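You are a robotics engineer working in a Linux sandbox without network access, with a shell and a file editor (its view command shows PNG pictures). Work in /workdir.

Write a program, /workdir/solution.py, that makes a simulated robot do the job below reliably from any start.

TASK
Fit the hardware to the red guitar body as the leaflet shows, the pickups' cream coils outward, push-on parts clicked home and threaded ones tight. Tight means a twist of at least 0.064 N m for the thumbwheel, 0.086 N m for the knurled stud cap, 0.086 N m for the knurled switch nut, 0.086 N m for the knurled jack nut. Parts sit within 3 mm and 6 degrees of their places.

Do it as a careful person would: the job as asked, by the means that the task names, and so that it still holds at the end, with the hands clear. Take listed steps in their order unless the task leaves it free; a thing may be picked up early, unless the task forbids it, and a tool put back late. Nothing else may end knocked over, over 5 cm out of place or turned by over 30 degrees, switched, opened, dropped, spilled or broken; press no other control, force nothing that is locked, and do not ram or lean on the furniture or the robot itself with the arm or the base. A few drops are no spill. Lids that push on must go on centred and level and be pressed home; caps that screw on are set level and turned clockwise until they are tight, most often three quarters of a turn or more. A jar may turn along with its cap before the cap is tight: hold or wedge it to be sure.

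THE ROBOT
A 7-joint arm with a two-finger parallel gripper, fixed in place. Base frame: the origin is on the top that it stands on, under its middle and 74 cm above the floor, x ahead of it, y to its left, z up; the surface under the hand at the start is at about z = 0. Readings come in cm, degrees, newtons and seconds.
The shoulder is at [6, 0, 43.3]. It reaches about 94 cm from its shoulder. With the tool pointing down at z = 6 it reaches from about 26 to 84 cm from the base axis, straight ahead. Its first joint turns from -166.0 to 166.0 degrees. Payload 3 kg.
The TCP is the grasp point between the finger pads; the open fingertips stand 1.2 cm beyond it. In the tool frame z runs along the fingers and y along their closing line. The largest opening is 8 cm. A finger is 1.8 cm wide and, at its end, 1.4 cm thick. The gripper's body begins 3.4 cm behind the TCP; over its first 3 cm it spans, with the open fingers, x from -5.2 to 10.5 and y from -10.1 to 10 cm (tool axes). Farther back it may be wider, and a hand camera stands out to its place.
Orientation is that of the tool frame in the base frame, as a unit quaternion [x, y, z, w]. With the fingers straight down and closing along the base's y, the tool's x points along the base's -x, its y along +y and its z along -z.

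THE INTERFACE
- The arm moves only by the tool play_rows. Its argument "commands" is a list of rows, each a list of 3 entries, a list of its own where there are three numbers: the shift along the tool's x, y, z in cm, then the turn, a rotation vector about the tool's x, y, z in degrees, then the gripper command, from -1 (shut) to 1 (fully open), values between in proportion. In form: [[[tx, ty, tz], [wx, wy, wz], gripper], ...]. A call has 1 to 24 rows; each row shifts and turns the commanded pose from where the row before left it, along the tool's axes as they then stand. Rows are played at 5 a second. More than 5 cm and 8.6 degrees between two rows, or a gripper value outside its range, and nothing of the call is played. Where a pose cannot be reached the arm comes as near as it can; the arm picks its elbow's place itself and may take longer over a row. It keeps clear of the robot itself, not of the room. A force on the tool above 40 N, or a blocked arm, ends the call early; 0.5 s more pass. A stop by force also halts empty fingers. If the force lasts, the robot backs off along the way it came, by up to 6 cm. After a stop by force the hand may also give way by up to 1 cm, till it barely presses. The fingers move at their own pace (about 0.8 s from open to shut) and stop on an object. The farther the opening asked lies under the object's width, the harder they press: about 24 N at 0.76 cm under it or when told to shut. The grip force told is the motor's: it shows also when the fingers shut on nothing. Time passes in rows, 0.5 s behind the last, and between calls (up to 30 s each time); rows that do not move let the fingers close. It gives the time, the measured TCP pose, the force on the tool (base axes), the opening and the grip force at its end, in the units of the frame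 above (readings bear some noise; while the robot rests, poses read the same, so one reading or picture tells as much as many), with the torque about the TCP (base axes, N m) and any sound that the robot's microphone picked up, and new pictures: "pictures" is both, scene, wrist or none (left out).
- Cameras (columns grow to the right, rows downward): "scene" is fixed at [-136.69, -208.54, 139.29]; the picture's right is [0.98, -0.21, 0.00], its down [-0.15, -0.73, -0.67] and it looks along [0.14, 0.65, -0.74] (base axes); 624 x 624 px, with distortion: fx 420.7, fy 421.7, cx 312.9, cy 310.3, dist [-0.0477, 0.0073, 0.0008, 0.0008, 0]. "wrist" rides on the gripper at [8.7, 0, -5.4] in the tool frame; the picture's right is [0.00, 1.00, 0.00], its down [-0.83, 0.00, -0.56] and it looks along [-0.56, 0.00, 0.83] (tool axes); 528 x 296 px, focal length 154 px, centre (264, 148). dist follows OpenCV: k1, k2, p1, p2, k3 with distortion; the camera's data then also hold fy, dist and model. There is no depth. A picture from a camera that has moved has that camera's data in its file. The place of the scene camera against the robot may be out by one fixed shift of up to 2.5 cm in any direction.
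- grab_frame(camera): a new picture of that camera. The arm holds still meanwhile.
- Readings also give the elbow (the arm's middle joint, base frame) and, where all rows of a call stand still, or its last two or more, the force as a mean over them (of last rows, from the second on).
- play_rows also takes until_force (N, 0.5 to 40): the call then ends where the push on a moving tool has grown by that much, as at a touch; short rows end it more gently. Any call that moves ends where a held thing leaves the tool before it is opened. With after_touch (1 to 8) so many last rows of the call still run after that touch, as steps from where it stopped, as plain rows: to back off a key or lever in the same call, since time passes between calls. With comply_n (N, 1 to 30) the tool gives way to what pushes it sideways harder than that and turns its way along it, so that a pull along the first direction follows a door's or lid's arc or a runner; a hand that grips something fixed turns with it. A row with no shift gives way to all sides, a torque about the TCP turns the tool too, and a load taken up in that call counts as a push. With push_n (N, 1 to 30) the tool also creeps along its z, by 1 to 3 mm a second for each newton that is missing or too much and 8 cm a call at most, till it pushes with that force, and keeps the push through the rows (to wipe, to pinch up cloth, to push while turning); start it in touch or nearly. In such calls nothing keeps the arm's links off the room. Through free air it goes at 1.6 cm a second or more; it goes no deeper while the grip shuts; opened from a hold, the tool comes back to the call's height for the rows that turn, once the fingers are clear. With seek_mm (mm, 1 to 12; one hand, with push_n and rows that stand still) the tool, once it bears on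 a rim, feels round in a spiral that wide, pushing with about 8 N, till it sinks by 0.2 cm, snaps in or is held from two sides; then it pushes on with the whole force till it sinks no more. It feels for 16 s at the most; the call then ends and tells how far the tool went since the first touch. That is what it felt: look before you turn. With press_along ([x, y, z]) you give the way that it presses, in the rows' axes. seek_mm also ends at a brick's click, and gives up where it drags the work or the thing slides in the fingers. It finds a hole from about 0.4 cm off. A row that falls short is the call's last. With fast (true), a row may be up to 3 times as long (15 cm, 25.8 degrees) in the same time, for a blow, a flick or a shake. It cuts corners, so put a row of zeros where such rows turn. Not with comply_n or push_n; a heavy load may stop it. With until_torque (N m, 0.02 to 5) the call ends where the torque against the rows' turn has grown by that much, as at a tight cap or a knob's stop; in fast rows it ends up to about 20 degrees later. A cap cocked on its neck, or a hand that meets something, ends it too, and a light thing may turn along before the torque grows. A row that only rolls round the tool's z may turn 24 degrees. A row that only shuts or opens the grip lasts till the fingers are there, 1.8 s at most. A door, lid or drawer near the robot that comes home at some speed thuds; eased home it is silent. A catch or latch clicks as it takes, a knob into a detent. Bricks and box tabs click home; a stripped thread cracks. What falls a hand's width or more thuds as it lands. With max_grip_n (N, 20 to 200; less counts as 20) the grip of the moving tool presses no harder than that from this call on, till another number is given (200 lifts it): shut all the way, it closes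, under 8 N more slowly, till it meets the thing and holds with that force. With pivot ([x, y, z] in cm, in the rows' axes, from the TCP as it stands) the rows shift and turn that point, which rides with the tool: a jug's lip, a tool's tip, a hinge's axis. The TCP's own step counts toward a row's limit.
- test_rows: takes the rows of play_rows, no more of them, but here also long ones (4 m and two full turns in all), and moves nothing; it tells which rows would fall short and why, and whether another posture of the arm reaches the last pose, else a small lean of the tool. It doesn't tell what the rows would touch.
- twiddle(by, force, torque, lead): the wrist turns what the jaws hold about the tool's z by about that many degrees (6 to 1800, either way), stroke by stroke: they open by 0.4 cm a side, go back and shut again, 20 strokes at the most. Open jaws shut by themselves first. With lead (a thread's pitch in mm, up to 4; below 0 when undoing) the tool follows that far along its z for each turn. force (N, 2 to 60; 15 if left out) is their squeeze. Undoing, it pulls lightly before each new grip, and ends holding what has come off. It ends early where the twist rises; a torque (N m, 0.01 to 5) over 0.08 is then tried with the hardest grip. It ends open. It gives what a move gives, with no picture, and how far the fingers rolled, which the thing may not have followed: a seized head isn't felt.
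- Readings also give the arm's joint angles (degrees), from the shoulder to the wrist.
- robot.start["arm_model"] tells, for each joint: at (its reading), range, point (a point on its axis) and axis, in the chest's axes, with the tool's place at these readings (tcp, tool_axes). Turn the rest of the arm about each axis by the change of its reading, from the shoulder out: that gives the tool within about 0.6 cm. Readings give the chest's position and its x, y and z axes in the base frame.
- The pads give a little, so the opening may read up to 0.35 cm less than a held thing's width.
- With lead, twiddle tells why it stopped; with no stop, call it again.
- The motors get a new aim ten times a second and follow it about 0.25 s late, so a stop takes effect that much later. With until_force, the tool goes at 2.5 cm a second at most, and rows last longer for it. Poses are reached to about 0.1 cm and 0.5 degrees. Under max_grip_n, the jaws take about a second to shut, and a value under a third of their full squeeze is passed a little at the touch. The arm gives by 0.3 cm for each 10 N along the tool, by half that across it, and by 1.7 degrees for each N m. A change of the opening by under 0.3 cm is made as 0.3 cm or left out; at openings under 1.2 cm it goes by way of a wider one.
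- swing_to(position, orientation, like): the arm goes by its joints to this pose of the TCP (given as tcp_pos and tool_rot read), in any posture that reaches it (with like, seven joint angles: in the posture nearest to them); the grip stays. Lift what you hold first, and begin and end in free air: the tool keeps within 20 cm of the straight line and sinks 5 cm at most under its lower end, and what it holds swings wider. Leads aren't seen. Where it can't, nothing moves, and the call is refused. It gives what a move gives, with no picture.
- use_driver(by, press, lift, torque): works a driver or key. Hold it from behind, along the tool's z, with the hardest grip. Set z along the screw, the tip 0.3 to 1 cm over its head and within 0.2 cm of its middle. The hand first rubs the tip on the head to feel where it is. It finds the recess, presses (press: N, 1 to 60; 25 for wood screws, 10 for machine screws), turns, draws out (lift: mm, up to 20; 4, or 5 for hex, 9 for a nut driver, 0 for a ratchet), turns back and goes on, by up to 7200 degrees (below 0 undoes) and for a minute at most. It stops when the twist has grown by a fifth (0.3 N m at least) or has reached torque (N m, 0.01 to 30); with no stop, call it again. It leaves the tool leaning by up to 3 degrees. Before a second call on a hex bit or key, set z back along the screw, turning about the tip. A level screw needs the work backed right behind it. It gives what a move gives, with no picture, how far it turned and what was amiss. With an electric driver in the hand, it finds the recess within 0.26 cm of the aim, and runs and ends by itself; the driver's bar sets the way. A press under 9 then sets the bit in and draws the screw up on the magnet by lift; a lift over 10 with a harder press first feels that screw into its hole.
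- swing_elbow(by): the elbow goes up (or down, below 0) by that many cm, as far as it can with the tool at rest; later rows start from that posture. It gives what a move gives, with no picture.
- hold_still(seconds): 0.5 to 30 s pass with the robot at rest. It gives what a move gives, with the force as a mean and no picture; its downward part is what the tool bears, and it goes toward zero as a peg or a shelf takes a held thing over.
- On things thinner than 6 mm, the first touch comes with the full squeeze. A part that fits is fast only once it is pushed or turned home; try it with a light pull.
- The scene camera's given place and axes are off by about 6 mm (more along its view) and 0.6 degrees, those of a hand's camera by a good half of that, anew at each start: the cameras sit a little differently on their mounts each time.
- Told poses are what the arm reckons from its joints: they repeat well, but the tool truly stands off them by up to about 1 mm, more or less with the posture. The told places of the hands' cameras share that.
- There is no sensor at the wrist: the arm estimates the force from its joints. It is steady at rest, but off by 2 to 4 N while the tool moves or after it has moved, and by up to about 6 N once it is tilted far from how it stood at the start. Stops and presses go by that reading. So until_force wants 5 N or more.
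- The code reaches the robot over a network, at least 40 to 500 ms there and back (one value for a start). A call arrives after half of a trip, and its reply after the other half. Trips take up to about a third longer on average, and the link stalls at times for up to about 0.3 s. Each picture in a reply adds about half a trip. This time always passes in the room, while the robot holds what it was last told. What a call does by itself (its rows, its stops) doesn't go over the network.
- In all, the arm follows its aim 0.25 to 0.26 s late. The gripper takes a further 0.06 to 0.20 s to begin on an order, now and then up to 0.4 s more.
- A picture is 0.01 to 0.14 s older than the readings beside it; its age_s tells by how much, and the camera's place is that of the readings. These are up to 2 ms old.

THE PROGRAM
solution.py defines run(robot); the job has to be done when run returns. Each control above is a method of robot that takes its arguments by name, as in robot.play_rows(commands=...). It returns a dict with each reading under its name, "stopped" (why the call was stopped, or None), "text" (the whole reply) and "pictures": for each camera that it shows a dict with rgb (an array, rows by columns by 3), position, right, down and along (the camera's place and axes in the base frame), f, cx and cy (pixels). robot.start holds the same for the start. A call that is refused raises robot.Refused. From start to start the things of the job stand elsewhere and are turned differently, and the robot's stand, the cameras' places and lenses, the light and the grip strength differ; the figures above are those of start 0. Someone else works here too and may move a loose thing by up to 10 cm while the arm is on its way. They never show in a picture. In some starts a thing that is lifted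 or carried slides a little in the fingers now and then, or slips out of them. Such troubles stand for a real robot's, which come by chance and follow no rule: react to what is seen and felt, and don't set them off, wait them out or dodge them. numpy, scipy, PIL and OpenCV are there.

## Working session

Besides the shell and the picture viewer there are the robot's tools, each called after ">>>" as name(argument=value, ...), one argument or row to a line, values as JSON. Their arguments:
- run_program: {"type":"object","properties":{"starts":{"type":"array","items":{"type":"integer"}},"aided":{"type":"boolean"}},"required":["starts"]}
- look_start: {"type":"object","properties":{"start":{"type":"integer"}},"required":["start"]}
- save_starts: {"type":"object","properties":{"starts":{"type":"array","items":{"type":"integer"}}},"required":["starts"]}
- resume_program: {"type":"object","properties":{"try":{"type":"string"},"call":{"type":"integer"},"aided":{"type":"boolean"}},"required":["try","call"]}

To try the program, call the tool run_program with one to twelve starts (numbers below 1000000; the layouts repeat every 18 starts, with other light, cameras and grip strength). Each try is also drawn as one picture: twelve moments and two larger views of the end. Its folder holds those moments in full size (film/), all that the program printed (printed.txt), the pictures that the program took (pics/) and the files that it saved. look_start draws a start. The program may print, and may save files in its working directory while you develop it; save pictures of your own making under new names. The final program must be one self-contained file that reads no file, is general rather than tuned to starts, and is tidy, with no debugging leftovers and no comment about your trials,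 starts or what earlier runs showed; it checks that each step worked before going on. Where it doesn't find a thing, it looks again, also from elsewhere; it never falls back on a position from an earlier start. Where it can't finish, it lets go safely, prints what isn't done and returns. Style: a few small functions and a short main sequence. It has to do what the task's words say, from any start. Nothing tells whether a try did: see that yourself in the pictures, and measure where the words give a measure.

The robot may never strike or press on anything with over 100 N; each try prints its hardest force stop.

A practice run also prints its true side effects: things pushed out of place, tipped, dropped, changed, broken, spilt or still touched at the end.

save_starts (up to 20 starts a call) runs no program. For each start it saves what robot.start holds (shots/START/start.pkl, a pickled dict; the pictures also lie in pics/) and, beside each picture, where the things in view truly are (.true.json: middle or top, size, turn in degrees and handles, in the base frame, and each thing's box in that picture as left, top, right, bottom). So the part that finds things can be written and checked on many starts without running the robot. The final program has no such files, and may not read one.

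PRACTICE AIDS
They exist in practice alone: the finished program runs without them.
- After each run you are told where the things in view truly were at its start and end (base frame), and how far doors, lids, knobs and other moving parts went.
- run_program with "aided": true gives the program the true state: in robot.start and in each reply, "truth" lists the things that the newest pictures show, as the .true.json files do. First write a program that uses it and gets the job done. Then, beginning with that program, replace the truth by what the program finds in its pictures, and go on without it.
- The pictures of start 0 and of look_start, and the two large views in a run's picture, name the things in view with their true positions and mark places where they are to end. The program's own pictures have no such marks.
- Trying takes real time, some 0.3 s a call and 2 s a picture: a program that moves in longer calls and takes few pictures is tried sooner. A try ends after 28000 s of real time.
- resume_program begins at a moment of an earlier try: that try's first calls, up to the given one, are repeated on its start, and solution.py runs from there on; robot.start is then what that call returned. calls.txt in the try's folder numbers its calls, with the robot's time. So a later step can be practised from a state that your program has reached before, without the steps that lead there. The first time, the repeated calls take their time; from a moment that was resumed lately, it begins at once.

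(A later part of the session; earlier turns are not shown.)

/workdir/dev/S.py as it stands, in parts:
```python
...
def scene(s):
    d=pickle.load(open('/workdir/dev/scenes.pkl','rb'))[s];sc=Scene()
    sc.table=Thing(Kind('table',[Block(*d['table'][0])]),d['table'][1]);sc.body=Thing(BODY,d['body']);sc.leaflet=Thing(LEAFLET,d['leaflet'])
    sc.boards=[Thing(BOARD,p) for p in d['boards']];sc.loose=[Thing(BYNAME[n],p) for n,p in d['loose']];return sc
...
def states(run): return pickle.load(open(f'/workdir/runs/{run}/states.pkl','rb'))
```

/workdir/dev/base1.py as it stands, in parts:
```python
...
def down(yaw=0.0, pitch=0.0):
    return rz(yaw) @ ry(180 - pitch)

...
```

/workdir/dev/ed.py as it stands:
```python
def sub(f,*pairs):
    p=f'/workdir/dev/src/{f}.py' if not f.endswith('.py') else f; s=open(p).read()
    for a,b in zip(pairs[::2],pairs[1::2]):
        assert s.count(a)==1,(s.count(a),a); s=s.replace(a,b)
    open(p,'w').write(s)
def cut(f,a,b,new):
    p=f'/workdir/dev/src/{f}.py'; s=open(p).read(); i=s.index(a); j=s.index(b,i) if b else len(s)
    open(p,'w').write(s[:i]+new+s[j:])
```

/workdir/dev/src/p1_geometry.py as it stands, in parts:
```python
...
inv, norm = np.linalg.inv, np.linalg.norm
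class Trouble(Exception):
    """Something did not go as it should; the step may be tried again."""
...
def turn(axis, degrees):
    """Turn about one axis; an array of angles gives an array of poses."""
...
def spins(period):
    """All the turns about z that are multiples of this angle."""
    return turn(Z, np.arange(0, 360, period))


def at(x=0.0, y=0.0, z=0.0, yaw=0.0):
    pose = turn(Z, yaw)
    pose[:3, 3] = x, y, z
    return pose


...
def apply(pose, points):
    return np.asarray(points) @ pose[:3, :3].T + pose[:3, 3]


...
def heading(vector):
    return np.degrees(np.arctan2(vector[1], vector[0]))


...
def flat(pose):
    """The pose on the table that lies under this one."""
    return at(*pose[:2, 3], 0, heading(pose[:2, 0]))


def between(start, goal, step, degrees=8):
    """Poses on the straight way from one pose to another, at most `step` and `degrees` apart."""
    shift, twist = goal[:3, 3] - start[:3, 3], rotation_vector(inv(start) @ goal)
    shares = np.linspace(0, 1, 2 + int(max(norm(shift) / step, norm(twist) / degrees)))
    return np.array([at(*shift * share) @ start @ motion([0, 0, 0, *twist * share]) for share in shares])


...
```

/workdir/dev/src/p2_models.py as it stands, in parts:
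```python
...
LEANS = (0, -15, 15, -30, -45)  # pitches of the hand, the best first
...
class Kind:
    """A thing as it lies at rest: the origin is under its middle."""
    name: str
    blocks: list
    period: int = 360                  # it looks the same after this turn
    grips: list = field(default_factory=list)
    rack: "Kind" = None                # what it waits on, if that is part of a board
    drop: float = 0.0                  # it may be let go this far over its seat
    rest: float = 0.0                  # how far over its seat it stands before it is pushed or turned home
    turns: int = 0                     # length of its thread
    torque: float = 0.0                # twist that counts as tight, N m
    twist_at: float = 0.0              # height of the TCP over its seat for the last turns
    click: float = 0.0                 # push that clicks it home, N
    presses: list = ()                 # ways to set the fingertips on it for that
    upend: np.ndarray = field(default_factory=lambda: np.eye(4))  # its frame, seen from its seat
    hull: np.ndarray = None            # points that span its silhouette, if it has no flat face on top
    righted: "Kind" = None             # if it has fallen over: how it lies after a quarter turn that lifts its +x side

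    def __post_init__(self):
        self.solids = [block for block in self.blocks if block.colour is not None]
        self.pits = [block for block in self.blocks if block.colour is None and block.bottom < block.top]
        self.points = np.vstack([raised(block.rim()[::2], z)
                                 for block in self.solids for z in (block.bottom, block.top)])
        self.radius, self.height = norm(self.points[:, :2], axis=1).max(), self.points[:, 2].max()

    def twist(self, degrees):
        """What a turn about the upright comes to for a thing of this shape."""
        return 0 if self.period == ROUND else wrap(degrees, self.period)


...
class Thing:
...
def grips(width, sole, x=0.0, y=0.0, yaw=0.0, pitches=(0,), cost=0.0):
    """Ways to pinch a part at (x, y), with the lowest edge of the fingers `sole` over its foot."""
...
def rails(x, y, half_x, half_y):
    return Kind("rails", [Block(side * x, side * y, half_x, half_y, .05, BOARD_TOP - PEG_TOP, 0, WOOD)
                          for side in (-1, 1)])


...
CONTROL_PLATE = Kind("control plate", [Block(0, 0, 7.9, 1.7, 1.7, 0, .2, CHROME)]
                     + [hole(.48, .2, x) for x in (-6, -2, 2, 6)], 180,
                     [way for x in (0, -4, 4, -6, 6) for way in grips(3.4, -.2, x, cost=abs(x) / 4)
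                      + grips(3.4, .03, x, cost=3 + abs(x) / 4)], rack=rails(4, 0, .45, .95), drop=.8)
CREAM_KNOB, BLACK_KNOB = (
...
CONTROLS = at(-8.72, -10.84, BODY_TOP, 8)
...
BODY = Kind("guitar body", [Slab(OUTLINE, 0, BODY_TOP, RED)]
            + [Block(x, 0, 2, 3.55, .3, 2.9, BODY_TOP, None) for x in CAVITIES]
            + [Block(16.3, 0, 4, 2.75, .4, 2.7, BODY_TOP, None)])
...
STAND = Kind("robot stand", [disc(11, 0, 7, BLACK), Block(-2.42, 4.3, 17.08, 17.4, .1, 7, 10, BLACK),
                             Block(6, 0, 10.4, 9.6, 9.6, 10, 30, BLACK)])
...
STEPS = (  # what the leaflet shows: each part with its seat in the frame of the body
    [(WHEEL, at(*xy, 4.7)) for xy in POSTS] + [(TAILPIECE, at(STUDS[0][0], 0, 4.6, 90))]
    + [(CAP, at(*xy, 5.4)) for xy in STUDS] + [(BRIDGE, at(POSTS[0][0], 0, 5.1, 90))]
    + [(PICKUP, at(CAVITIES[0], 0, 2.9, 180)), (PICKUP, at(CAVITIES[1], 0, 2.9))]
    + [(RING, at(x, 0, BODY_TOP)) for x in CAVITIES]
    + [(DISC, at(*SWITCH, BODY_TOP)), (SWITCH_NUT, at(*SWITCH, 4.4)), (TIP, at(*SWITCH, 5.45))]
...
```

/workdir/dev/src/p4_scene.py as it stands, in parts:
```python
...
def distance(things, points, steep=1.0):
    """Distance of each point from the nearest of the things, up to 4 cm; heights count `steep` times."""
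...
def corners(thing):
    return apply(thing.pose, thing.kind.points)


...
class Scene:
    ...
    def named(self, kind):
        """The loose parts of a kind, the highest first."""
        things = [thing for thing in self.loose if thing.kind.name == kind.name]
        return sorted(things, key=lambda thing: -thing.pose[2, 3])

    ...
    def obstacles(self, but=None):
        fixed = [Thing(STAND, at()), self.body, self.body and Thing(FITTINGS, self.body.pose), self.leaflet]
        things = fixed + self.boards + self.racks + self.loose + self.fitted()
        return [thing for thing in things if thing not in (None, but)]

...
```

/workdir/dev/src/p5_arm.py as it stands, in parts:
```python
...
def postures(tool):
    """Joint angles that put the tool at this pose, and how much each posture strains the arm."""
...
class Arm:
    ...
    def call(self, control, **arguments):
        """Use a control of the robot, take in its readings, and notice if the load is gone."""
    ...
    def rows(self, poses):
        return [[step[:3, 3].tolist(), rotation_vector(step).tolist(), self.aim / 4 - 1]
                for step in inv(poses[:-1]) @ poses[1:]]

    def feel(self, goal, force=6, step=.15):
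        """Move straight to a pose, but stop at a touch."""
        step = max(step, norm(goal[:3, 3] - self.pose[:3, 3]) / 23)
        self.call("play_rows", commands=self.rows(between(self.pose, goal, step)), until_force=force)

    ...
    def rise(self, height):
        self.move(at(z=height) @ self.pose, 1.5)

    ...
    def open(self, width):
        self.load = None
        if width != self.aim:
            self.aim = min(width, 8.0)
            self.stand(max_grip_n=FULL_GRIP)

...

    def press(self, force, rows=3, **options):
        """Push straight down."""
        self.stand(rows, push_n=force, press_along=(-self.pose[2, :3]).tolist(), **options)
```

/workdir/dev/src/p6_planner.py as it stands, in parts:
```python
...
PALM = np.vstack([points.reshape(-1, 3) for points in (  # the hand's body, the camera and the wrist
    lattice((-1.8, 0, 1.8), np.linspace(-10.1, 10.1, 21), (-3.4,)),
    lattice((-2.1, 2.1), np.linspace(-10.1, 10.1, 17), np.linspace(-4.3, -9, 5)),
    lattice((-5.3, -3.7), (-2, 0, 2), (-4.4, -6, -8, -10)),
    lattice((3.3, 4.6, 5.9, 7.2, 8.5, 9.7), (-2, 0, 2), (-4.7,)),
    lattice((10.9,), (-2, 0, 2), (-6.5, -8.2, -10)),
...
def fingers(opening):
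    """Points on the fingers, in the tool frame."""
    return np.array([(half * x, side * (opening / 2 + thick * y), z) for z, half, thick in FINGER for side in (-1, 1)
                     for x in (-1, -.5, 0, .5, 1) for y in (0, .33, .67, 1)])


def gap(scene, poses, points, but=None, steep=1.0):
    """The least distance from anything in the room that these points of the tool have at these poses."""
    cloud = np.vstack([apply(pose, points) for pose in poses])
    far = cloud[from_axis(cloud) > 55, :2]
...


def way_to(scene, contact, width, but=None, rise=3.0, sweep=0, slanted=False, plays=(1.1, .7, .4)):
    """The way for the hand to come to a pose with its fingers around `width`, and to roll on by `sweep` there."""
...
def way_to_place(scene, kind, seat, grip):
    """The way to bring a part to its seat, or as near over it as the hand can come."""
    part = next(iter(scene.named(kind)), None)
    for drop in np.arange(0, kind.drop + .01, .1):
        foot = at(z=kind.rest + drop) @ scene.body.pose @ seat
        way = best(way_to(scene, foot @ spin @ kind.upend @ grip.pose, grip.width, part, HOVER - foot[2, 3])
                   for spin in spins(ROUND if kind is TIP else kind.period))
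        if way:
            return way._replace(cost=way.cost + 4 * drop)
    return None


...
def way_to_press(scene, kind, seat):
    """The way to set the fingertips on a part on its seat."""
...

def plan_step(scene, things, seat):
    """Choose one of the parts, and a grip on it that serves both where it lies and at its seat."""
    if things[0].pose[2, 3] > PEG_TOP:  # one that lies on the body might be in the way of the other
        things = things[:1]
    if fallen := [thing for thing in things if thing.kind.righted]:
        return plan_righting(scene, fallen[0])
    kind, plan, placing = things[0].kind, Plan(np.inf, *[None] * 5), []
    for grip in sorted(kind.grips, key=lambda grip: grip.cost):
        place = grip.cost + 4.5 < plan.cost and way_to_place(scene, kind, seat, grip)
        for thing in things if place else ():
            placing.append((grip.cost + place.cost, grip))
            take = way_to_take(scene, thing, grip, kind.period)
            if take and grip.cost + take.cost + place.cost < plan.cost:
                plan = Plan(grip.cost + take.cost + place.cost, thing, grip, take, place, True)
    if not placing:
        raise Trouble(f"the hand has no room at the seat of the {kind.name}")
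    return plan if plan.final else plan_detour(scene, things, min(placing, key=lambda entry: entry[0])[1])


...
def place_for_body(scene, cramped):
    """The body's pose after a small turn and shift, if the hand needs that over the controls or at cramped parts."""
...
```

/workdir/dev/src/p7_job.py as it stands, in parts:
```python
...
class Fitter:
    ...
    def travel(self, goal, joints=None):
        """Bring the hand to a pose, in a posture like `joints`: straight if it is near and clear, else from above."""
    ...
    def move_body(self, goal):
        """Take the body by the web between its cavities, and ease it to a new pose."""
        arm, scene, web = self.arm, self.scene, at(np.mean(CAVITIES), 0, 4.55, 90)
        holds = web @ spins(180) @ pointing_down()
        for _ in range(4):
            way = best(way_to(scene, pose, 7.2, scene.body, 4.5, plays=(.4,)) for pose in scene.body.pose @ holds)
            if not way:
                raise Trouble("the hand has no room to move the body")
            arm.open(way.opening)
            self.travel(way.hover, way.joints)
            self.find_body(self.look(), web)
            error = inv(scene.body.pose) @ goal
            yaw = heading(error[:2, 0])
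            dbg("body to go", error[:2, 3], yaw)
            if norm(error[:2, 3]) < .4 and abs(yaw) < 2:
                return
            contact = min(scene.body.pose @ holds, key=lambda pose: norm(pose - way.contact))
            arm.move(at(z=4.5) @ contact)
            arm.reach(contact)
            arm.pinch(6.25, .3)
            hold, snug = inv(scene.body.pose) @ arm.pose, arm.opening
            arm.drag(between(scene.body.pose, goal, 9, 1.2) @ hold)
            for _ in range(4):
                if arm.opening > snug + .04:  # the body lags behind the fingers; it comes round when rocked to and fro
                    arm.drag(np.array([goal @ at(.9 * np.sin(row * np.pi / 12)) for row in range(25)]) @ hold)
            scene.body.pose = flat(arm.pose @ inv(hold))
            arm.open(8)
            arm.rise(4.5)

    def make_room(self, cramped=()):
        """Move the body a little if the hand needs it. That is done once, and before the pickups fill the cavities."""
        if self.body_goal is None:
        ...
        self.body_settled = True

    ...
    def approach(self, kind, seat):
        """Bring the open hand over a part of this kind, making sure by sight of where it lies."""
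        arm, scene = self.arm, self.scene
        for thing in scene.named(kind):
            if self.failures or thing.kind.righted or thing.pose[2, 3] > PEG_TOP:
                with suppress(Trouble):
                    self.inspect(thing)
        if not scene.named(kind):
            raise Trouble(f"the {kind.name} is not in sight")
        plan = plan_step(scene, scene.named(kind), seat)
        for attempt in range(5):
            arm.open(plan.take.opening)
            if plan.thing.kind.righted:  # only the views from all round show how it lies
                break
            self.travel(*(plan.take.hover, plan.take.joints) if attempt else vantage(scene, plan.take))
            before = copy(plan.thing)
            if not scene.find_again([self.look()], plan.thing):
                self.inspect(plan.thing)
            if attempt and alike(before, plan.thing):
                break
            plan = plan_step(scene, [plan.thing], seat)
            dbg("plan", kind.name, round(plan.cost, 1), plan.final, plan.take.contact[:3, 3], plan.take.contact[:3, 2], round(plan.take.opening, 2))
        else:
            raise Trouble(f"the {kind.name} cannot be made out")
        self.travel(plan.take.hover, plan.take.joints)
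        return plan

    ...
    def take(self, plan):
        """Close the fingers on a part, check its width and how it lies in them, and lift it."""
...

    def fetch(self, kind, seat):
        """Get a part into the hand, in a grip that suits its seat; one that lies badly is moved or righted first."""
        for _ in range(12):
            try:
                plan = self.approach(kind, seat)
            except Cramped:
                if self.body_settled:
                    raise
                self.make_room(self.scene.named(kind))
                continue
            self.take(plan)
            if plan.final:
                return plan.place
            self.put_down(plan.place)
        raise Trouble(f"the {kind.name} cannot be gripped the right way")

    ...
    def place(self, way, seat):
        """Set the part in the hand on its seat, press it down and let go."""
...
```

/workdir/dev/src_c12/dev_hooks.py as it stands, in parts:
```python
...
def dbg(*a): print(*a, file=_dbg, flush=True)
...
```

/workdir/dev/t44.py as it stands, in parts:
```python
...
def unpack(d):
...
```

```bash
cd /workdir/dev; grep -v "^  \." /workdir/runs/049_start88/dbg.txt | grep "body to go\|====\|survey\|calibrate" | cut -c1-150 | head -30; cat > t50.py <<'E'
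from t44 import *
r='049_start88';ST=states(r)
for s in sorted(ST):
    b=np.array(ST[s]['body']);print(s,b[:2,3].round(2),round(heading(b[:2,0]),1))
sc=unpack(ST[6]);g=place_for_body(sc,());print('goal',g[:2,3],heading(g[:2,0]))
sc=unpack(ST[15])
for name,pose in (('goal',g),('real',sc.body.pose)):
    sc.body.pose=pose
    for grip in CONTROL_PLATE.grips[:]:
        for drop in (0,.8):
            for spin in spins(180):
                c=at(z=drop)@pose@CONTROLS@spin@grip.pose
                j,st=postures(c)
                if grip.cost<3 and abs(grip.pose[0,3])>3 and grip.pose[0,0]<-.99:print(name,grip.pose[:3,3].round(1),drop,c[:3,3].round(1),'palm',round(gap(sc,[c],PALM,None,3),2),'stand',round(distance([Thing(STAND,at())],apply(c,PALM),3).min(),2),'postures',len(j),'fing',round(gap(sc,[c],fingers(3.8),None,6),2))
E
python t50.py
```

```text
==== step 0 thumbwheel call 1 real 0
survey [ 0.02  0.01 -0.33 -0.28 -0.21  0.18] 19 20 body [30.97 -8.95] -89.9 boards [array([38.9 , 24.52]), array([ 42.24, -42.46])]
calibrate [ 0.02  0.11 -0.37 -0.21 -0.19  0.19] [31.01 -9.   -0.  ] [ -0.02  -0.12 -89.87] 0.58
==== step 1 thumbwheel call 157 real 436
==== step 2 tailpiece call 252 real 722
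==== step 3 stud cap call 286 real 773
==== step 4 stud cap call 346 real 956
==== step 5 bridge call 413 real 1184
==== step 6 pickup call 444 real 1240
body to go [ 1.   -1.45] -26.000382045595753
body to go [ 0.29 -0.12] -3.7143000138773585
body to go [ 0.11 -0.01] -2.9303915941499787
body to go [ 0.11 -0.01] -2.792379236464844
==== step 7 pickup call 527 real 1454
==== step 8 pickup ring call 557 real 1500
==== step 9 pickup ring call 603 real 1572
==== step 10 switch disc call 642 real 1637
==== step 11 switch nut call 676 real 1699
==== step 12 switch tip call 756 real 2086
==== step 13 jack plate call 796 real 2173
==== step 14 jack nut call 830 real 2229
==== step 15 control plate call 916 real 2771
==== step 15 control plate call 916 real 2771
==== step 15 control plate call 916 real 2771
==== step 15 control plate call 916 real 2771
==== step 15 control plate call 916 real 2772
==== step 15 control plate call 916 real 2772
1 [31.05 -8.91] -90.0
2 [30.97 -8.9 ] -89.9
3 [31.02 -8.85] -89.8
4 [31.   -8.88] -90.1
5 [31.05 -8.95] -90.0
6 [31.07 -8.93] -90.0
7 [29.63 -9.87] -113.0
8 [29.63 -9.88] -113.1
9 [29.62 -9.87] -113.1
10 [29.58 -9.89] -113.1
11 [29.53 -9.9 ] -113.3
12 [29.55 -9.91] -113.3
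13 [29.58 -9.92] -113.3
14 [29.62 -9.86] -113.2
15 [29.58 -9.84] -113.0
goal [29.57 -9.93] -115.97690635931372
goal [-4.  0.  1.] 0 [24.9  6.5  5.2] palm -0.04 stand -0.04 postures 114 fing -1.2
goal [-4.  0.  1.] 0 [22.4 -1.1  5.2] palm -4.25 stand -4.25 postures 80 fing -1.2
goal [-4.  0.  1.] 0.8 [24.9  6.5  6. ] palm 0.05 stand 0.05 postures 108 fing 1.75
goal [-4.  0.  1.] 0.8 [22.4 -1.1  6. ] palm -4.25 stand -4.25 postures 74 fing 1.75
goal [4. 0. 1.] 0 [22.4 -1.1  5.2] palm -4.25 stand -4.25 postures 90 fing -1.2
goal [4. 0. 1.] 0 [24.9  6.5  5.2] palm -0.04 stand -0.04 postures 114 fing -1.2
goal [4. 0. 1.] 0.8 [22.4 -1.1  6. ] palm -4.25 stand -4.25 postures 84 fing 1.75
goal [4. 0. 1.] 0.8 [24.9  6.5  6. ] palm 0.05 stand 0.05 postures 108 fing 1.75
goal [-6.  0.  1.] 0 [25.5  8.4  5.2] palm 0.58 stand 0.58 postures 118 fing -1.2
goal [-6.  0.  1.] 0 [21.8 -3.1  5.2] palm -4.49 stand -4.49 postures 74 fing -1.2
goal [-6.  0.  1.] 0.8 [25.5  8.4  6. ] palm 0.67 stand 0.67 postures 118 fing 1.45
goal [-6.  0.  1.] 0.8 [21.8 -3.1  6. ] palm -4.49 stand -4.49 postures 67 fing 1.45
goal [6. 0. 1.] 0 [21.8 -3.1  5.2] palm -4.49 stand -4.49 postures 87 fing -1.2
goal [6. 0. 1.] 0 [25.5  8.4  5.2] palm 0.58 stand 0.58 postures 118 fing -1.2
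goal [6. 0. 1.] 0.8 [21.8 -3.1  6. ] palm -4.49 stand -4.49 postures 80 fing 1.45
goal [6. 0. 1.] 0.8 [25.5  8.4  6. ] palm 0.67 stand 0.67 postures 118 fing 1.45
real [-4.  0.  1.] 0 [24.   6.3  5.2] palm -0.91 stand -0.91 postures 108 fing -1.2
real [-4.  0.  1.] 0 [22.  -1.4  5.2] palm -4.65 stand -4.65 postures 76 fing -1.2
real [-4.  0.  1.] 0.8 [24.   6.3  6. ] palm -0.83 stand -0.83 postures 102 fing 1.75
real [-4.  0.  1.] 0.8 [22.  -1.4  6. ] palm -4.65 stand -4.65 postures 70 fing 1.75
real [4. 0. 1.] 0 [22.  -1.4  5.2] palm -4.65 stand -4.65 postures 88 fing -1.2
real [4. 0. 1.] 0 [24.   6.3  5.2] palm -0.91 stand -0.91 postures 107 fing -1.2
real [4. 0. 1.] 0.8 [22.  -1.4  6. ] palm -4.65 stand -4.65 postures 82 fing 1.75
real [4. 0. 1.] 0.8 [24.   6.3  6. ] palm -0.83 stand -0.83 postures 101 fing 1.75
real [-6.  0.  1.] 0 [24.6  8.2  5.2] palm -0.39 stand -0.39 postures 115 fing -1.2
real [-6.  0.  1.] 0 [21.5 -3.4  5.2] palm -4.43 stand -4.43 postures 71 fing -1.2
real [-6.  0.  1.] 0.8 [24.6  8.2  6. ] palm -0.32 stand -0.32 postures 111 fing 1.45
real [-6.  0.  1.] 0.8 [21.5 -3.4  6. ] palm -4.43 stand -4.43 postures 65 fing 1.45
real [6. 0. 1.] 0 [21.5 -3.4  5.2] palm -4.43 stand -4.43 postures 86 fing -1.2
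real [6. 0. 1.] 0 [24.6  8.2  5.2] palm -0.39 stand -0.39 postures 115 fing -1.2
real [6. 0. 1.] 0.8 [21.5 -3.4  6. ] palm -4.43 stand -4.43 postures 80 fing 1.45
real [6. 0. 1.] 0.8 [24.6  8.2  6. ] palm -0.32 stand -0.32 postures 111 fing 1.45
```

```bash
cd /workdir/dev; for s in 84 86 89 90; do echo "--- $s"; grep -v "^  \." /workdir/runs/049_start$s/dbg.txt | grep -B7 "TROUBLE" | grep -v "^$" | cut -c1-170 | head -34; done
```

```text
--- 84
==== step 13 jack plate call 748 real 1792
again jack plate 1 1.79 support 0.63 moved [ 0.07 -0.12  0.  ]  
plan jack plate 5.5 True [38.39 44.37  2.7 ] [-0.  0. -1.] 4.7
again jack plate 1 1.73 support 0.58 moved [-0.02  0.01  0.  ]  
held 1 [-0.03  0.03  0.  ] [ 0.    0.   -0.04] support 0.53 
held 3 [0.01 0.01 0.02] [0.   0.7  0.24] support 0.63 
body [ 0.08 -0.03] 0.01 [ 0.01 -0.   -0.4 ] support 0.77
TROUBLE the jack plate slipped out of the fingers
--
check
==== step 18 cream knob call 975 real 2481
again cream knob 1 1.57 support 0.56 moved [0.08 0.13 0.  ]  
plan cream knob 13.7 True [  4.68 -14.11   1.93] [ 0.    0.71 -0.71] 3.5
again cream knob 1 0.3 support 0.0 moved [0. 0. 0.]  
again cream knob 5 1.49 support 0.56 moved [-0.01  0.03  0.  ]  
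aslant 0.61 [  4.65 -14.02   0.05] [0.02 0.06 1.  ] 
TROUBLE the fingers closed on 0.0 cm instead of 2.4 cm
--
seated cream knob [-0.03 -0.05  0.02] 0.0 support 0.17 like 0.01 
found cream knob SIDE [36.35 13.15  4.9 ] 0.12  
found black knob  [ 26.  -18.5   0. ] 0.46 
survey [ 0.6   0.06  0.13 -0.1   0.17  0.23] 17 2 body [32.32 12.5 ] -93.8 boards [array([ 43.61, -23.53]), array([37.9 , 48.89])]
again cream knob 5 0.62 support 0.22 moved [-0.13  0.04  0.  ] SIDE 
aslant 0.32 [36.13 13.18  4.02] [0.05 0.01 1.  ] 
TROUBLE the cream knob is not in sight
--
seated cream knob [-0.06 -0.1   0.01] 0.0 support 0.17 like 0.01 
found cream knob SIDE [29.19 14.55  4.9 ] 0.11  
found black knob  [ 26.  -18.5   0. ] 0.43 
survey [ 0.6   0.06  0.13 -0.1   0.17  0.23] 19 2 body [32.35 12.5 ] -93.8 boards [array([ 43.63, -23.57]), array([37.95, 48.9 ])]
again cream knob 5 0.54 support 0.21 moved [ 0.11 -0.16  0.  ] INVERTED 
aslant 0.25 [29.39 14.1   3.74] [-0.16  0.1   0.98] 
TROUBLE the cream knob is not in sight
--
--- 86
body [-0.01 -0.01] -0.0 [ 0.03 -0.03  0.03] support 0.66
seated pickup [ 0.09 -0.09 -0.05] 0.2 support 0.68 like 0.65 
check
==== step 7 pickup call 455 real 1184
again pickup 1 1.52 support 0.64 moved [-0.1   0.03  0.  ]  
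plan pickup 9.0 False [-11.08 -16.56   1.6 ] [ 0.55  0.56 -0.62] 4.9
again pickup 1 1.47 support 0.55 moved [ 0.01 -0.03  0.  ]  
TROUBLE something is in the way of the fingers
--- 89
body [-0.03 -0.09] 0.01 [ 0.03 -0.    0.17] support 0.85
seated black knob [-0.03  0.04 -0.08] 0.0 support 0.46 like 0.59 
check
==== step 18 cream knob call 955 real 2730
again cream knob 1 1.47 support 0.54 moved [0.11 0.08 0.  ]  
plan cream knob 6.4 True [  1.41 -21.12   1.9 ] [-0.  0. -1.] 3.5
again cream knob 1 1.46 support 0.59 moved [-0.01  0.    0.  ]  
TROUBLE the fingers closed on 0.0 cm instead of 2.4 cm
--- 90
plan switch tip 6.0 False [43.07  0.38  2.09] [ 0. -0. -1.] 2.7
again switch tip 1 1.29 support 0.47 moved [-0.03 -0.01  0.  ]  
ends [(30553, -38), (48952, 143)] -35 
plan switch tip 6.0 False [43.06  0.76  2.09] [ 0.  0. -1.] 2.74
again switch tip 1 1.17 support 0.33 moved [ 0.1 -0.3  0. ]  
ends [(38913, -33), (43897, 157)] -38 
plan switch tip 6.1 False [43.02  0.41  2.09] [ 0. -0. -1.] 2.7
TROUBLE the switch tip cannot be made out
--
aslant 0.43 [43.09  0.32  0.8 ] [-0.11  0.12  0.99] 
ends [(391710, 145), (289319, -36)] 135 
again switch tip 1 1.66 support 0.7 moved [0.   0.02 0.  ]  
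ends [(49486, -38), (83847, 138)] -36 
plan switch tip 6.1 False [43.19  0.73  2.09] [-0. -0. -1.] 2.7
again switch tip 1 1.3 support 0.43 moved [-0.12 -0.28  0.  ]  
ends [(31153, -40), (60591, 138)] -38 
TROUBLE the fingers closed on 0.8 cm instead of 1.6 cm
```

```bash
cd /workdir/dev; for s in 84 89; do echo "--- $s"; grep -B9 -m1 "TROUBLE the fingers closed" /workdir/runs/049_start$s/dbg.txt | cut -c1-190; grep -A40 -m1 "TROUBLE the fingers closed" /workdir/runs/049_start$s/dbg.txt | grep -c pic;  grep -v "^  \." /workdir/runs/049_start$s/dbg.txt | grep -A9 -m1 "TROUBLE the fingers closed" | grep found| cut -c1-150; done; echo; grep -B6 -A4 -m1 "TROUBLE some" /workdir/runs/049_start86/dbg.txt | cut -c1-200;  grep -v "^  \." /workdir/runs/049_start86/dbg.txt | grep -A19 -m1 "TROUBLE some" | grep "found pickup \|again"| cut -c1-150
```

```text
--- 84
  . 1010 t1951.4 swing_to   [  0.13 -31.54  11.12] F [0.3, -1.1, -0.5] w 8.0 g 0.0 q [-76  19 -23 157 -68  13 -81]  
  . 1011 t1954.0 swing_to   [  4.28 -19.07  10.02] F [-1.3, -0.5, -0.2] w 8.0 g 0.1 q [-85  22  -6 158   0  44  -2]  
  . 1012 t1955.0 play_rows 2  [  4.13 -19.07   4.88] F [-0.6, 0.0, -0.6] w 8.0 g 0.0 q [-86  34  -5 153   2  37  -4]  
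  . 1013 t1956.0 play_rows 2  [  4.7  -14.09   4.92] F [0.0, -0.4, -0.4] w 8.0 g 0.0 q [-87  33  -3 161   2  29  -3]  
  . 1014 t1956.7 play_rows 1  [  4.69 -14.14   4.95] F [-0.1, -1.0, 0.3] w 8.0 g 0.0 q [-87  33  -3 160   2  30  -3]  
  . 1015 t1958.9 play_rows 8 {'until_force': 8} [  4.65 -14.1    1.93] F [-0.6, -0.6, 0.7] w 8.0 g 0.1 q [-87  40  -3 157   3  26  -3]  
  . 1016 t1960.9 play_rows 3 {'max_grip_n': 200} [  4.65 -14.1    1.93] F [-0.7, -0.7, 0.7] w 0.0 g 22.9 q [-87  40  -3 157   3  26  -3]  
  . 1017 t1962.4 play_rows 3 {'max_grip_n': 200} [  4.65 -14.1    1.93] F [-0.5, -0.7, 0.6] w 3.51 g 0.0 q [-87  40  -3 157   3  26  -3]  
  . 1018 t1963.8 play_rows 4  [  4.64 -14.04   4.95] F [-0.5, 0.4, -1.2] w 3.51 g 0.1 q [-87  33  -3 161   2  30  -4]  
TROUBLE the fingers closed on 0.0 cm instead of 2.4 cm
14
found cream knob SIDE [36.35 13.15  4.9 ] 0.12  
found black knob  [ 26.  -18.5   0. ] 0.46 
--- 89
plan cream knob 6.4 True [  1.41 -21.12   1.9 ] [-0.  0. -1.] 3.5
  . 962 t2137.6 play_rows 2  [  1.35 -21.08   4.88] F [0.1, -1.3, -0.2] w 3.51 g 0.1 q [-60  36 -19 156 134  15  43]  
  . pic 121
again cream knob 1 1.46 support 0.59 moved [-0.01  0.    0.  ]  
  . 965 t2140.4 play_rows 1  [  1.42 -21.12   4.89] F [0.7, 1.1, -0.2] w 3.51 g 0.0 q [-60  36 -18 156 134  15  43]  
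  . 966 t2142.8 play_rows 8 {'until_force': 8} [  1.46 -21.15   1.93] F [0.1, -0.9, 2.8] w 3.51 g 0.0 q [-59  43 -18 152 138  19  42]  
  . 967 t2144.6 play_rows 3 {'max_grip_n': 200} [  1.46 -21.16   1.94] F [0.1, -0.9, 2.8] w 0.0 g 22.2 q [-59  43 -18 152 138  19  42]  
  . 968 t2146.4 play_rows 3 {'max_grip_n': 200} [  1.45 -21.16   1.93] F [0.1, -0.9, 2.7] w 3.51 g 0.0 q [-59  43 -18 152 138  19  42]  
  . 969 t2147.8 play_rows 3  [  1.33 -21.06   4.96] F [-0.1, 0.0, 1.0] w 3.51 g 0.1 q [-60  36 -19 156 133  15  44]  
TROUBLE the fingers closed on 0.0 cm instead of 2.4 cm
14
found cream knob  [ -2.1 -29.6   0. ] 0.55  
found black knob  [ 15.1 -13.8   0. ] 0.38 

  . pic 66
again pickup 1 1.47 support 0.55 moved [ 0.01 -0.03  0.  ]  
  . 466 t1026.3 play_rows 1  [-13.8  -19.32   4.61] F [2.5, 0.4, 0.9] w 4.9 g 0.1 q [-119   42  -12  133   11   57   -9]  
  . 467 t1029.5 play_rows 13 {'until_force': 8} [-11.39 -16.83   1.9 ] F [0.9, 0.3, 0.7] w 4.9 g 0.1 q [-120   45  -10  137   12   51  -10]  out of reach, approached as far as the arm can: row 13 (row
  . 468 t1030.5 play_rows 2 {'until_force': 8} [-11.39 -16.84   1.9 ] F [0.8, 0.3, 0.7] w 4.9 g 0.2 q [-120   45  -10  137   12   51  -10]  
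  . 469 t1032.1 play_rows 5  [-13.77 -19.37   4.64] F [2.2, 3.4, 0.4] w 4.9 g 0.1 q [-119   42  -12  133   10   58   -8]  
TROUBLE something is in the way of the fingers
==== step 7 pickup call 469 real 1202
  . 470 t1033.9 play_rows 6 {'until_force': 15} [-13.72 -19.29   7.56] F [1.7, 0.8, -0.9] w 4.9 g 0.1 q [-118   37  -13  136    9   60   -8]  
  . 471 t1035.3 play_rows 3 {'max_grip_n': 200} [-13.72 -19.29   7.57] F [1.7, 0.8, -0.9] w 7.99 g 0.1 q [-118   37  -13  136    9   60   -8]  
  . 472 t1036.2 play_rows 1  [-13.74 -19.29  10.04] F [2.2, 1.4, -1.2] w 7.99 g 0.1 q [-117   32  -15  138    8   63   -7]  
found pickup ring  [ 21.08 -32.67   1.7 ] 0.64  
found pickup ring  [ 25.08 -37.07   1.7 ] 0.62  
found pickup  [-11.  -16.4   0. ] 0.43  
again pickup 5 1.46 support 0.61 moved [0.13 0.02 0.  ]  
```

```bash
cd /workdir/dev; awk '/==== step 6/{p=1} /==== step 7/{p=0} p' /workdir/runs/049_start88/dbg.txt | awk '/body to go/{n++} n>=1 && n<=4' | cut -c1-170 | head -52; for r in /workdir/runs/04[379]_*; do x=$(grep "body to go" $r/dbg.txt | sed 's/body to go//' | awk '{printf "%s | ", $0}' | sed -E 's/([0-9]\.[0-9])[0-9]{6,}/\1/g'); [ -n "$x" ] && echo $(basename $r) $x; done
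```

```text
body to go [ 1.   -1.45] -26.000382045595753
  . 449 t1077.2 play_rows 1  [ 30.98 -12.53   9.06] F [1.2, 0.3, 1.3] w 7.56 g 0.0 q [ -32   26   -8  151 -118   -4 -102]  
  . 450 t1080.3 play_rows 12 {'until_force': 8} [ 31.04 -12.53   4.48] F [1.5, -0.3, 1.9] w 7.56 g 0.1 q [ -46   36    4  145 -127    3  -95]  
  . 451 t1082.1 play_rows 3 {'max_grip_n': 200} [ 31.04 -12.5    4.49] F [1.6, 0.0, 1.8] w 6.15 g 24.8 q [ -46   36    4  145 -127    3  -95]  
  . 452 t1087.3 play_rows 22  [ 28.01 -13.08   4.45] F [4.9, 0.5, 3.1] w 6.84 g 25.3 q [ -60   36   11  149 -130    8  -77]  
  . 453 t1092.8 play_rows 24  [ 28.05 -12.86   4.41] F [6.3, 6.5, 1.4] w 6.69 g 24.8 q [ -60   36   11  149 -129    8  -76]  
  . 454 t1098.4 play_rows 24  [ 28.09 -12.83   4.43] F [2.8, 5.7, 1.7] w 6.48 g 24.6 q [ -60   36   11  149 -129    8  -75]  
  . 455 t1103.9 play_rows 24  [ 28.11 -12.84   4.45] F [6.1, 5.6, 1.2] w 6.36 g 25.9 q [ -61   36   12  150 -128    9  -76]  
  . 456 t1109.5 play_rows 24  [ 28.05 -12.86   4.44] F [5.6, 5.5, 0.0] w 6.27 g 24.9 q [ -61   36   12  149 -128    9  -76]  
  . 457 t1111.5 play_rows 3 {'max_grip_n': 200} [ 28.05 -12.86   4.44] F [2.6, -0.4, 0.2] w 7.98 g 0.1 q [ -61   36   12  149 -128    9  -76]  
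  . 458 t1113.0 play_rows 4  [ 27.96 -13.16   8.96] F [1.2, -0.5, 0.5] w 7.98 g 0.0 q [ -53   25    4  155 -119    1  -84]  
  . 459 t1114.4 play_rows 3 {'max_grip_n': 200} [ 27.96 -13.16   8.94] F [0.8, -0.5, 0.4] w 7.56 g 0.1 q [ -53   25    4  155 -119    2  -83]  
  . 460 t1115.5 play_rows 1  [ 28.03 -13.16   9.72] F [1.8, -0.6, -0.3] w 7.56 g 0.1 q [ -51   23    2  156 -116    1  -86]  
  . 461 t1117.8 swing_to   [ 35.33 -15.06   9.41] F [1.5, -1.3, 1.5] w 7.56 g 0.1 q [-39  23   0 156 -58   1 -89]  
  . 462 t1120.1 swing_to   [ 36.79 -18.16   9.25] F [1.8, 0.7, 2.1] w 7.56 g 0.1 q [-29  23  -1 157  -3   2 -91]  
  . 463 t1122.4 swing_to   [ 33.13 -18.24   9.47] F [2.4, 0.0, 1.5] w 7.56 g 0.0 q [-19  23  -2 157  54   1 -94]  
  . 464 t1124.8 swing_to   [ 28.01 -12.83   9.7 ] F [1.5, -0.1, 1.4] w 7.56 g 0.0 q [ -6  23  -5 157 114   2 -99]  
  . 465 t1125.8 play_rows 1  [ 27.99 -12.83   9.06] F [1.8, 0.2, 1.9] w 7.56 g 0.1 q [  -3   25   -7  156  118    3 -103]  
  . pic 59
body [ 0.42 -0.16] -0.0 [ 0.05 -0.06  3.25] support 0.6
body to go [ 0.29 -0.12] -3.7143000138773585
  . 468 t1130.7 play_rows 1  [ 28.43 -13.06   9.06] F [0.7, -0.4, 1.4] w 7.56 g 0.1 q [  -4   25   -6  156  114    3 -102]  
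  . 469 t1133.9 play_rows 12 {'until_force': 8} [ 28.44 -13.04   4.49] F [1.6, -0.5, 2.2] w 7.56 g 0.0 q [   2   36  -13  150  127   10 -114]  
  . 470 t1135.6 play_rows 3 {'max_grip_n': 200} [ 28.45 -12.99   4.49] F [1.7, 3.0, 2.6] w 6.15 g 24.9 q [   1   36  -13  150  127   10 -114]  
  . 471 t1137.2 play_rows 4  [ 28.22 -13.08   4.48] F [4.3, 5.7, 2.8] w 6.18 g 25.0 q [   1   36  -13  150  128   10 -113]  
  . 472 t1139.3 play_rows 3 {'max_grip_n': 200} [ 28.22 -13.08   4.47] F [1.3, 0.5, 1.6] w 7.98 g 0.0 q [   1   36  -13  150  128   10 -113]  
  . 473 t1140.7 play_rows 3  [ 28.05 -13.18   8.99] F [1.7, 0.2, -0.2] w 7.98 g 0.0 q [  -3   25   -8  156  118    4 -103]  
  . 474 t1142.1 play_rows 3 {'max_grip_n': 200} [ 28.07 -13.18   9.  ] F [1.8, -0.3, 0.2] w 7.59 g 0.1 q [  -2   25   -9  156  119    4 -104]  
  . 475 t1143.0 play_rows 1  [ 28.15 -13.11   8.99] F [0.8, -0.4, 0.6] w 7.59 g 0.0 q [  -4   25   -7  156  116    3 -102]  
  . pic 60
body [-0.01 -0.02] -0.02 [ 0.05 -0.05  1.33] support 0.6
body to go [ 0.11 -0.01] -2.9303915941499787
  . 478 t1145.7 play_rows 1  [ 28.29 -13.11   9.09] F [0.5, -0.2, -0.1] w 7.59 g 0.1 q [  -4   25   -7  156  115    3 -103]  
  . 479 t1148.9 play_rows 12 {'until_force': 8} [ 28.14 -13.08   4.47] F [1.0, -0.2, 1.4] w 7.59 g 0.2 q [   1   36  -13  150  127   10 -113]  
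  . 480 t1150.7 play_rows 3 {'max_grip_n': 200} [ 28.18 -13.05   4.47] F [4.8, 0.5, 1.2] w 6.15 g 24.8 q [   1   36  -13  150  126    9 -112]  
  . 481 t1152.0 play_rows 3  [ 28.13 -13.04   4.47] F [5.1, 1.5, 2.1] w 6.18 g 24.9 q [   1   36  -13  150  126   10 -112]  
  . 482 t1154.0 play_rows 3 {'max_grip_n': 200} [ 28.13 -13.04   4.46] F [1.3, -0.3, 1.7] w 7.98 g 0.1 q [   1   36  -13  150  126   10 -112]  
  . 483 t1155.5 play_rows 4  [ 27.91 -13.09   9.03] F [1.6, -0.6, 1.3] w 7.98 g 0.0 q [  -4   25   -7  156  116    3 -101]  
  . 484 t1156.9 play_rows 3 {'max_grip_n': 200} [ 27.91 -13.09   9.04] F [1.3, -0.4, 0.7] w 7.56 g 0.0 q [  -4   25   -7  156  116    3 -101]  
  . 485 t1157.9 play_rows 1  [ 28.18 -13.11   9.03] F [1.8, -0.2, 0.4] w 7.56 g 0.1 q [  -3   25   -8  156  116    3 -103]  
  . pic 61
body [ 0.03 -0.01] -0.02 [ 0.03 -0.06  0.56] support 0.58
body to go [ 0.11 -0.01] -2.792379236464844
  . 488 t1160.6 play_rows 1  [ 28.18 -13.11   9.02] F [2.0, -0.4, 0.5] w 7.56 g 0.1 q [  -4   25   -7  156  114    3 -102]  
  . 489 t1163.8 play_rows 12 {'until_force': 8} [ 28.23 -13.14   4.6 ] F [1.4, -0.2, 1.1] w 7.56 g 0.1 q [   1   36  -13  150  126   10 -113]  
  . 490 t1165.6 play_rows 3 {'max_grip_n': 200} [ 28.24 -13.11   4.61] F [1.9, 1.2, 1.2] w 6.15 g 24.9 q [   1   36  -13  150  126   10 -113]  
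  . 491 t1166.9 play_rows 3  [ 28.21 -13.11   4.6 ] F [4.1, 3.1, 1.2] w 6.15 g 25.4 q [   2   36  -13  150  127   10 -113]  
  . 492 t1168.9 play_rows 3 {'max_grip_n': 200} [ 28.22 -13.1    4.6 ] F [1.0, 0.4, 1.2] w 7.95 g 0.1 q [   2   36  -13  150  127   10 -113]  
  . 493 t1170.6 play_rows 4  [ 28.04 -13.19   9.07] F [2.0, -1.4, 0.8] w 7.95 g 0.2 q [  -3   25   -8  156  117    4 -102]  
  . 494 t1171.8 play_rows 1  [ 28.02 -13.19   9.71] F [1.8, -0.2, 0.6] w 7.95 g 0.0 q [  -5   23   -6  157  114    3 -100]  
  . 495 t1174.2 swing_to   [ 41.08 -35.8    8.26] F [1.0, 0.9, 1.3] w 7.95 g 0.1 q [-38  35  -4 129  58  17 -83]  
  . 496 t1176.5 swing_to   [ 24.76 -61.85   9.69] F [1.9, 0.8, 0.8] w 7.95 g 0.1 q [-72  47  -1 101   1  31 -66]  
043_start58 [-0.96 -0.03] -13.9 | [0.1 0.16] -0.6 |
043_start59 [-2.03 -1.02] -26.0 | [0.25 0.06] -0.6 |
043_start60 [ 2. -2.58] -26.0 | [ 0.38 -0.1 ] -1.6 |
047_start69 [ 0.02 -0.01] -8.0 | [ 0.29 -0.03] -1.3 |
047_start75 [-2.97 -1.54] -21.9 | [-0.61 -0.38] -8.4 | [0.22 0.06] -0.1 |
047_start76 [-0.99 -0.02] -13.9 | [0.34 0.17] -0.7 |
047_start77 [-2.02 -1.03] -25.9 | [0.16 0.02] -0.7 |
047_start78 [ 3.03 -2.03] -24.1 | [ 0.35 -0.11] -0.2 |
049_start87 [-0.02 -0.01] -7.9 | [0.32 0.09] -1.5 |
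049_start88 [ 1. -1.45] -26.0 | [ 0.29 -0.12] -3.7 | [ 0.11 -0.01] -2.9 | [ 0.11 -0.01] -2.7 |
```

```bash
cd /workdir/dev; cat > e.py <<'E'
from ed import *
sub('p2_models','''    drop: float = 0.0                  # it may be let go this far over its seat
''','''    drop: float = 0.0                  # it may be let go this far over its seat,
    tilts: tuple = (0,)                # and leaning to one side by these angles
''',
'''rack=rails(4, 0, .45, .95), drop=.8)''','''rack=rails(4, 0, .45, .95), drop=.8,
                     tilts=(0, -6, 6, -10, 10))''')
sub('p6_planner','''    for drop in np.arange(0, kind.drop + .01, .1):
        foot = at(z=kind.rest + drop) @ scene.body.pose @ seat
''','''    for tilt, drop in product(kind.tilts, np.arange(0, kind.drop + .01, .1)):
        foot = at(z=kind.rest + drop) @ scene.body.pose @ seat @ turn(X, tilt)
''',
'''way._replace(cost=way.cost + 4 * drop)''','''way._replace(cost=way.cost + 4 * drop + abs(tilt) / 2)''',
'''def plan_step(scene, things, seat):''','''def way_to_slide(scene, thing):
    """The way to set the shut fingertips on a part, and the shift that draws it best into the open."""
    others, outline, hand = scene.obstacles(thing), corners(thing) + (0, 0, .1), np.vstack([PALM, fingers(0)])

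    def room(shift):
        return distance(others, apply(shift, outline), 40)

    tips = [thing.pose @ spin @ grip.pose for grip in grips(0, thing.kind.height, pitches=LEANS) for spin in spins(30)]
    ways = sorted(filter(None, (way_to(scene, tip, 0, thing, plays=(0,)) for tip in tips)), key=lambda way: way.cost)
    shifts = [at(*spin[:2, 0] * length) for spin in spins(15) for length in (5, 9)]
    for shift in sorted(shifts, key=lambda shift: -room(shift).mean()):
        line = between(at(), shift, 1)
        if min(room(each).min() for each in line) > min(room(at()).min() - .1, .2):
            for way in ways:
                if gap(scene, line @ way.contact, hand, thing, 3) > .1 and way_to(scene, shift @ way.contact, 0, thing):
                    return way, shift
    raise Trouble(f"the {thing.kind.name} is out of reach")


def plan_step(scene, things, seat):''')
sub('p5_arm','''    def press(self, force, rows=3, **options):
''','''    def wipe(self, goal, force):
        """Move straight to a pose while pushing down."""
        self.call("play_rows", commands=self.rows(between(self.pose, goal, .5)), push_n=force,
                  press_along=(-self.pose[2, :3]).tolist())

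    def press(self, force, rows=3, **options):
''')
sub('p7_job','''            if norm(error[:2, 3]) < .4 and abs(yaw) < 2:
''','''            if norm(error[:2, 3]) < .4 and abs(yaw) < 1.7:
''',
'''            for _ in range(4):
                if arm.opening > snug + .04:  # the body lags behind the fingers; it comes round when rocked to and fro
''','''            for rocked in range(6):  # the body lags behind the fingers; it comes round when rocked to and fro
                if rocked < 2 or arm.opening > snug + .04:
''',
'''            raise Trouble(f"the {kind.name} cannot be made out")
        self.travel''','''            raise Trouble(f"the {kind.name} cannot be made out")
        arm.open(plan.take.opening)
        self.travel''',
'''    def fetch(self, kind, seat):''','''    def draw_out(self, thing):
        """Slide a part into the open under the fingertips."""
        arm, (way, shift) = self.arm, way_to_slide(self.scene, thing)
        arm.open(0)
        self.travel(way.hover, way.joints)
        arm.feel(at(z=-.5) @ way.contact)
        arm.wipe(shift @ arm.pose, 8)
        dbg("slid", shift[:2, 3], (arm.pose - way.contact)[:3, 3])
        arm.rise(3)
        thing.pose = shift @ thing.pose
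        self.scene.upset.add(thing.kind.name)

    def fetch(self, kind, seat):''',
'''                if self.body_settled:
                    raise
                self.make_room(self.scene.named(kind))
''','''                if self.body_settled:
                    self.draw_out(self.scene.named(kind)[0])
                else:
                    self.make_room(self.scene.named(kind))
''')
E
python e.py; cat > t50.py <<'E'
from t44 import *
r='049_start88';ST=states(r)
sc=unpack(ST[15]);b0=sc.body.pose
for dy in (0,3,6,10):
    sc=unpack(ST[15]);sc.body.pose=b0@at(yaw=dy)
    for kind,seat in STEPS[15:]:
        t0=time.time()
        try:
            p=plan_step(sc,sc.named(kind),seat);print(dy,kind.name,round(p.cost,1),p.final,p.place.contact[:3,3].round(1),p.place.contact[:3,2].round(2),round(time.time()-t0,1))
            sc.loose.remove(p.thing)
            if kind.click: way_to_press(sc,kind,seat)
        except Trouble as t: print(dy,t)
        sc.steps_done.append((kind,seat))
sc=unpack(ST[15]);t=sc.named(CONTROL_PLATE)[0];sl=BODY.blocks[0]
for i in range(0,500,25):
    o=sl.outline[i]+sl.outward[i]*2.0
    t.pose=sc.body.pose@at(*o,0,heading(sl.outward[i])+90)
    d=distance(sc.obstacles(t),corners(t)+(0,0,.1),40).min()
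    if d<.05: continue
    t0=time.time()
    try: p=plan_step(sc,[t],CONTROLS);print(i,t.pose[:2,3].round(),'plan',p.final,round(p.cost,1))
    except Cramped:
        try: w,s=way_to_slide(sc,t);print(i,t.pose[:2,3].round(),'slide',s[:2,3].round(1),round(w.cost,1),round(time.time()-t0,1))
        except Trouble as e: print(i,t.pose[:2,3].round(),e,round(time.time()-t0,1))
E
python t50.py
```

```text
0 control plate 13.6 True [24.7  8.2  5.8] [-0.1   0.03 -0.99] 0.9
0 cream knob 5.9 True [24.6  8.2  6.6] [-0. -0. -1.] 0.5
0 black knob 6.3 True [23.5  4.4  6.6] [-0. -0. -1.] 0.9
0 cream knob 8.0 True [22.5  0.5  6.5] [-0.24 -0.1  -0.97] 1.0
0 black knob 8.6 True [21.5 -3.4  6.5] [-0.24 -0.1  -0.97] 0.4
3 control plate 14.6 True [23.7  7.9  5.8] [-0.1   0.02 -0.99] 0.9
3 cream knob 6.1 True [23.6  7.9  6.6] [-0. -0. -1.] 1.3
3 black knob 6.8 True [22.8  4.   6.6] [-0. -0. -1.] 0.7
3 cream knob 8.2 True [22.   0.1  6.5] [-0.23 -0.11 -0.97] 0.7
3 black knob 8.9 True [21.1 -3.8  6.5] [-0.23 -0.11 -0.97] 0.4
6 the hand has no room at the seat of the control plate
6 cream knob 6.3 True [22.7  7.6  6.6] [-0. -0. -1.] 1.6
6 black knob 7.5 True [22.1  3.6  6.5] [-0.23 -0.12 -0.97] 0.9
6 cream knob 8.7 True [21.5 -0.3  6.5] [-0.23 -0.12 -0.97] 0.7
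6 black knob 10.8 True [20.9 -4.4  6.6] [-0.48  0.52 -0.71] 0.8
10 the hand has no room at the seat of the control plate
10 cream knob 6.8 True [21.5  7.1  6.6] [-0. -0. -1.] 1.1
10 black knob 8.1 True [21.2  3.1  6.5] [-0.22 -0.14 -0.97] 0.7
10 cream knob 10.5 True [20.9 -1.   6.6] [-0.52  0.48 -0.71] 0.8
10 black knob 10.2 True [20.6 -5.   6.6] [-0.52  0.48 -0.71] 0.8
75 [ 39. -27.] slide [4.3 2.5] 2.0 2.2
250 [37. 12.] the control plate is out of reach 3.6
275 [30. 14.] slide [-4.8  1.3] 3.3 3.1
300 [22. 12.] the control plate is out of reach 2.4
325 [16.  6.] the control plate is out of reach 1.8
350 [15. -2.] the control plate is out of reach 1.9
425 [ 10. -20.] plan True 17.8
```

```bash
cd /workdir/dev; cat > e.py <<'E'
from ed import *
cut('p6_planner','''    tips = [thing.pose @ spin''','''def plan_step''','''    spots = [at(x) for x in (0, -4, 4) if abs(x) < thing.kind.radius - 2] or [at()]
    tips = [thing.pose @ spot @ spin @ grip.pose
            for spot, spin, grip in product(spots, spins(30), grips(0, thing.kind.height, pitches=LEANS))]
    ways = sorted(filter(None, (way_to(scene, tip, 0, thing, plays=(0,)) for tip in tips)), key=lambda way: way.cost)
    shifts = [at(*(flat(thing.pose) @ spin)[:2, 0] * length) for spin in spins(15) for length in (3, 6, 9)]
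    for shift in sorted(shifts, key=lambda shift: -room(shift).mean()):
        line = between(at(), shift, 1)
        if room(shift).mean() > room(at()).mean() and min(room(each).min() for each in line) > room(at()).min() - .1:
            for way in ways:
                if gap(scene, line @ way.contact, hand, thing, 3) > .1 and way_to(scene, shift @ way.contact, 0, thing):
                    return way, shift
    raise Trouble(f"the {thing.kind.name} is out of reach")


''')
E
python e.py; cat > t50.py <<'E'
from t44 import *
for r in ('049_start88','049_start83'):
  ST=states(r)
  sc=unpack(ST[15]);t=sc.named(CONTROL_PLATE)[0];sl=BODY.blocks[0]
  for i in range(0,500,25):
    o=sl.outline[i]+sl.outward[i]*2.0
    t.pose=sc.body.pose@at(*o,0,heading(sl.outward[i])+90)
    d=distance(sc.obstacles(t),corners(t)+(0,0,.1),40).min()
    if d<.05: continue
    t0=time.time();out=[]
    for k in range(4):
        try: p=plan_step(sc,[t],CONTROLS);out.append(f'plan {p.final} {p.cost:.1f}');break
        except Cramped:
            try: w,s=way_to_slide(sc,t);out.append(f'slide {s[:2,3].round(1)} {w.cost:.1f}');t.pose=s@t.pose
            except Trouble as e: out.append(str(e));break
    print(r,i,(sc.body.pose@at(*o))[:2,3].round(),out,round(time.time()-t0),flush=True)
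E
timeout 550 python t50.py
```

```text
049_start88 75 [ 39. -27.] ['slide [4.8 3.6] 2.0', 'plan False 8.5'] 5
049_start88 250 [37. 12.] ['slide [-8.6  2.8] 2.5', 'plan True 17.9'] 6
049_start88 275 [30. 14.] ['slide [-9.   0.4] 2.4', 'plan False 7.8'] 5
049_start88 300 [22. 12.] ['slide [-2.9  5.2] 2.8', 'plan True 17.5'] 4
049_start88 325 [16.  6.] ['the control plate is out of reach'] 2
049_start88 350 [15. -2.] ['the control plate is out of reach'] 2
049_start88 425 [ 10. -20.] ['plan True 17.8'] 1
049_start83 75 [48.  3.] ['the control plate is out of reach'] 1
049_start83 225 [39. 38.] ['slide [-8.1  3.9] 2.0', 'plan True 11.3'] 4
049_start83 250 [32. 39.] ['slide [-8.1  4. ] 2.0', 'plan True 11.3'] 5
049_start83 275 [24. 37.] ['slide [-4.5  3.9] 1.9', 'plan True 11.4'] 4
049_start83 300 [18. 33.] ['slide [1.4 8.9] 2.1', 'plan True 11.3'] 4
049_start83 325 [15. 25.] ['slide [-4.3  7.9] 2.3', 'plan True 11.6'] 2
049_start83 350 [17. 18.] ['the control plate is out of reach'] 2
049_start83 425 [19. -2.] ['the control plate is out of reach'] 2
```

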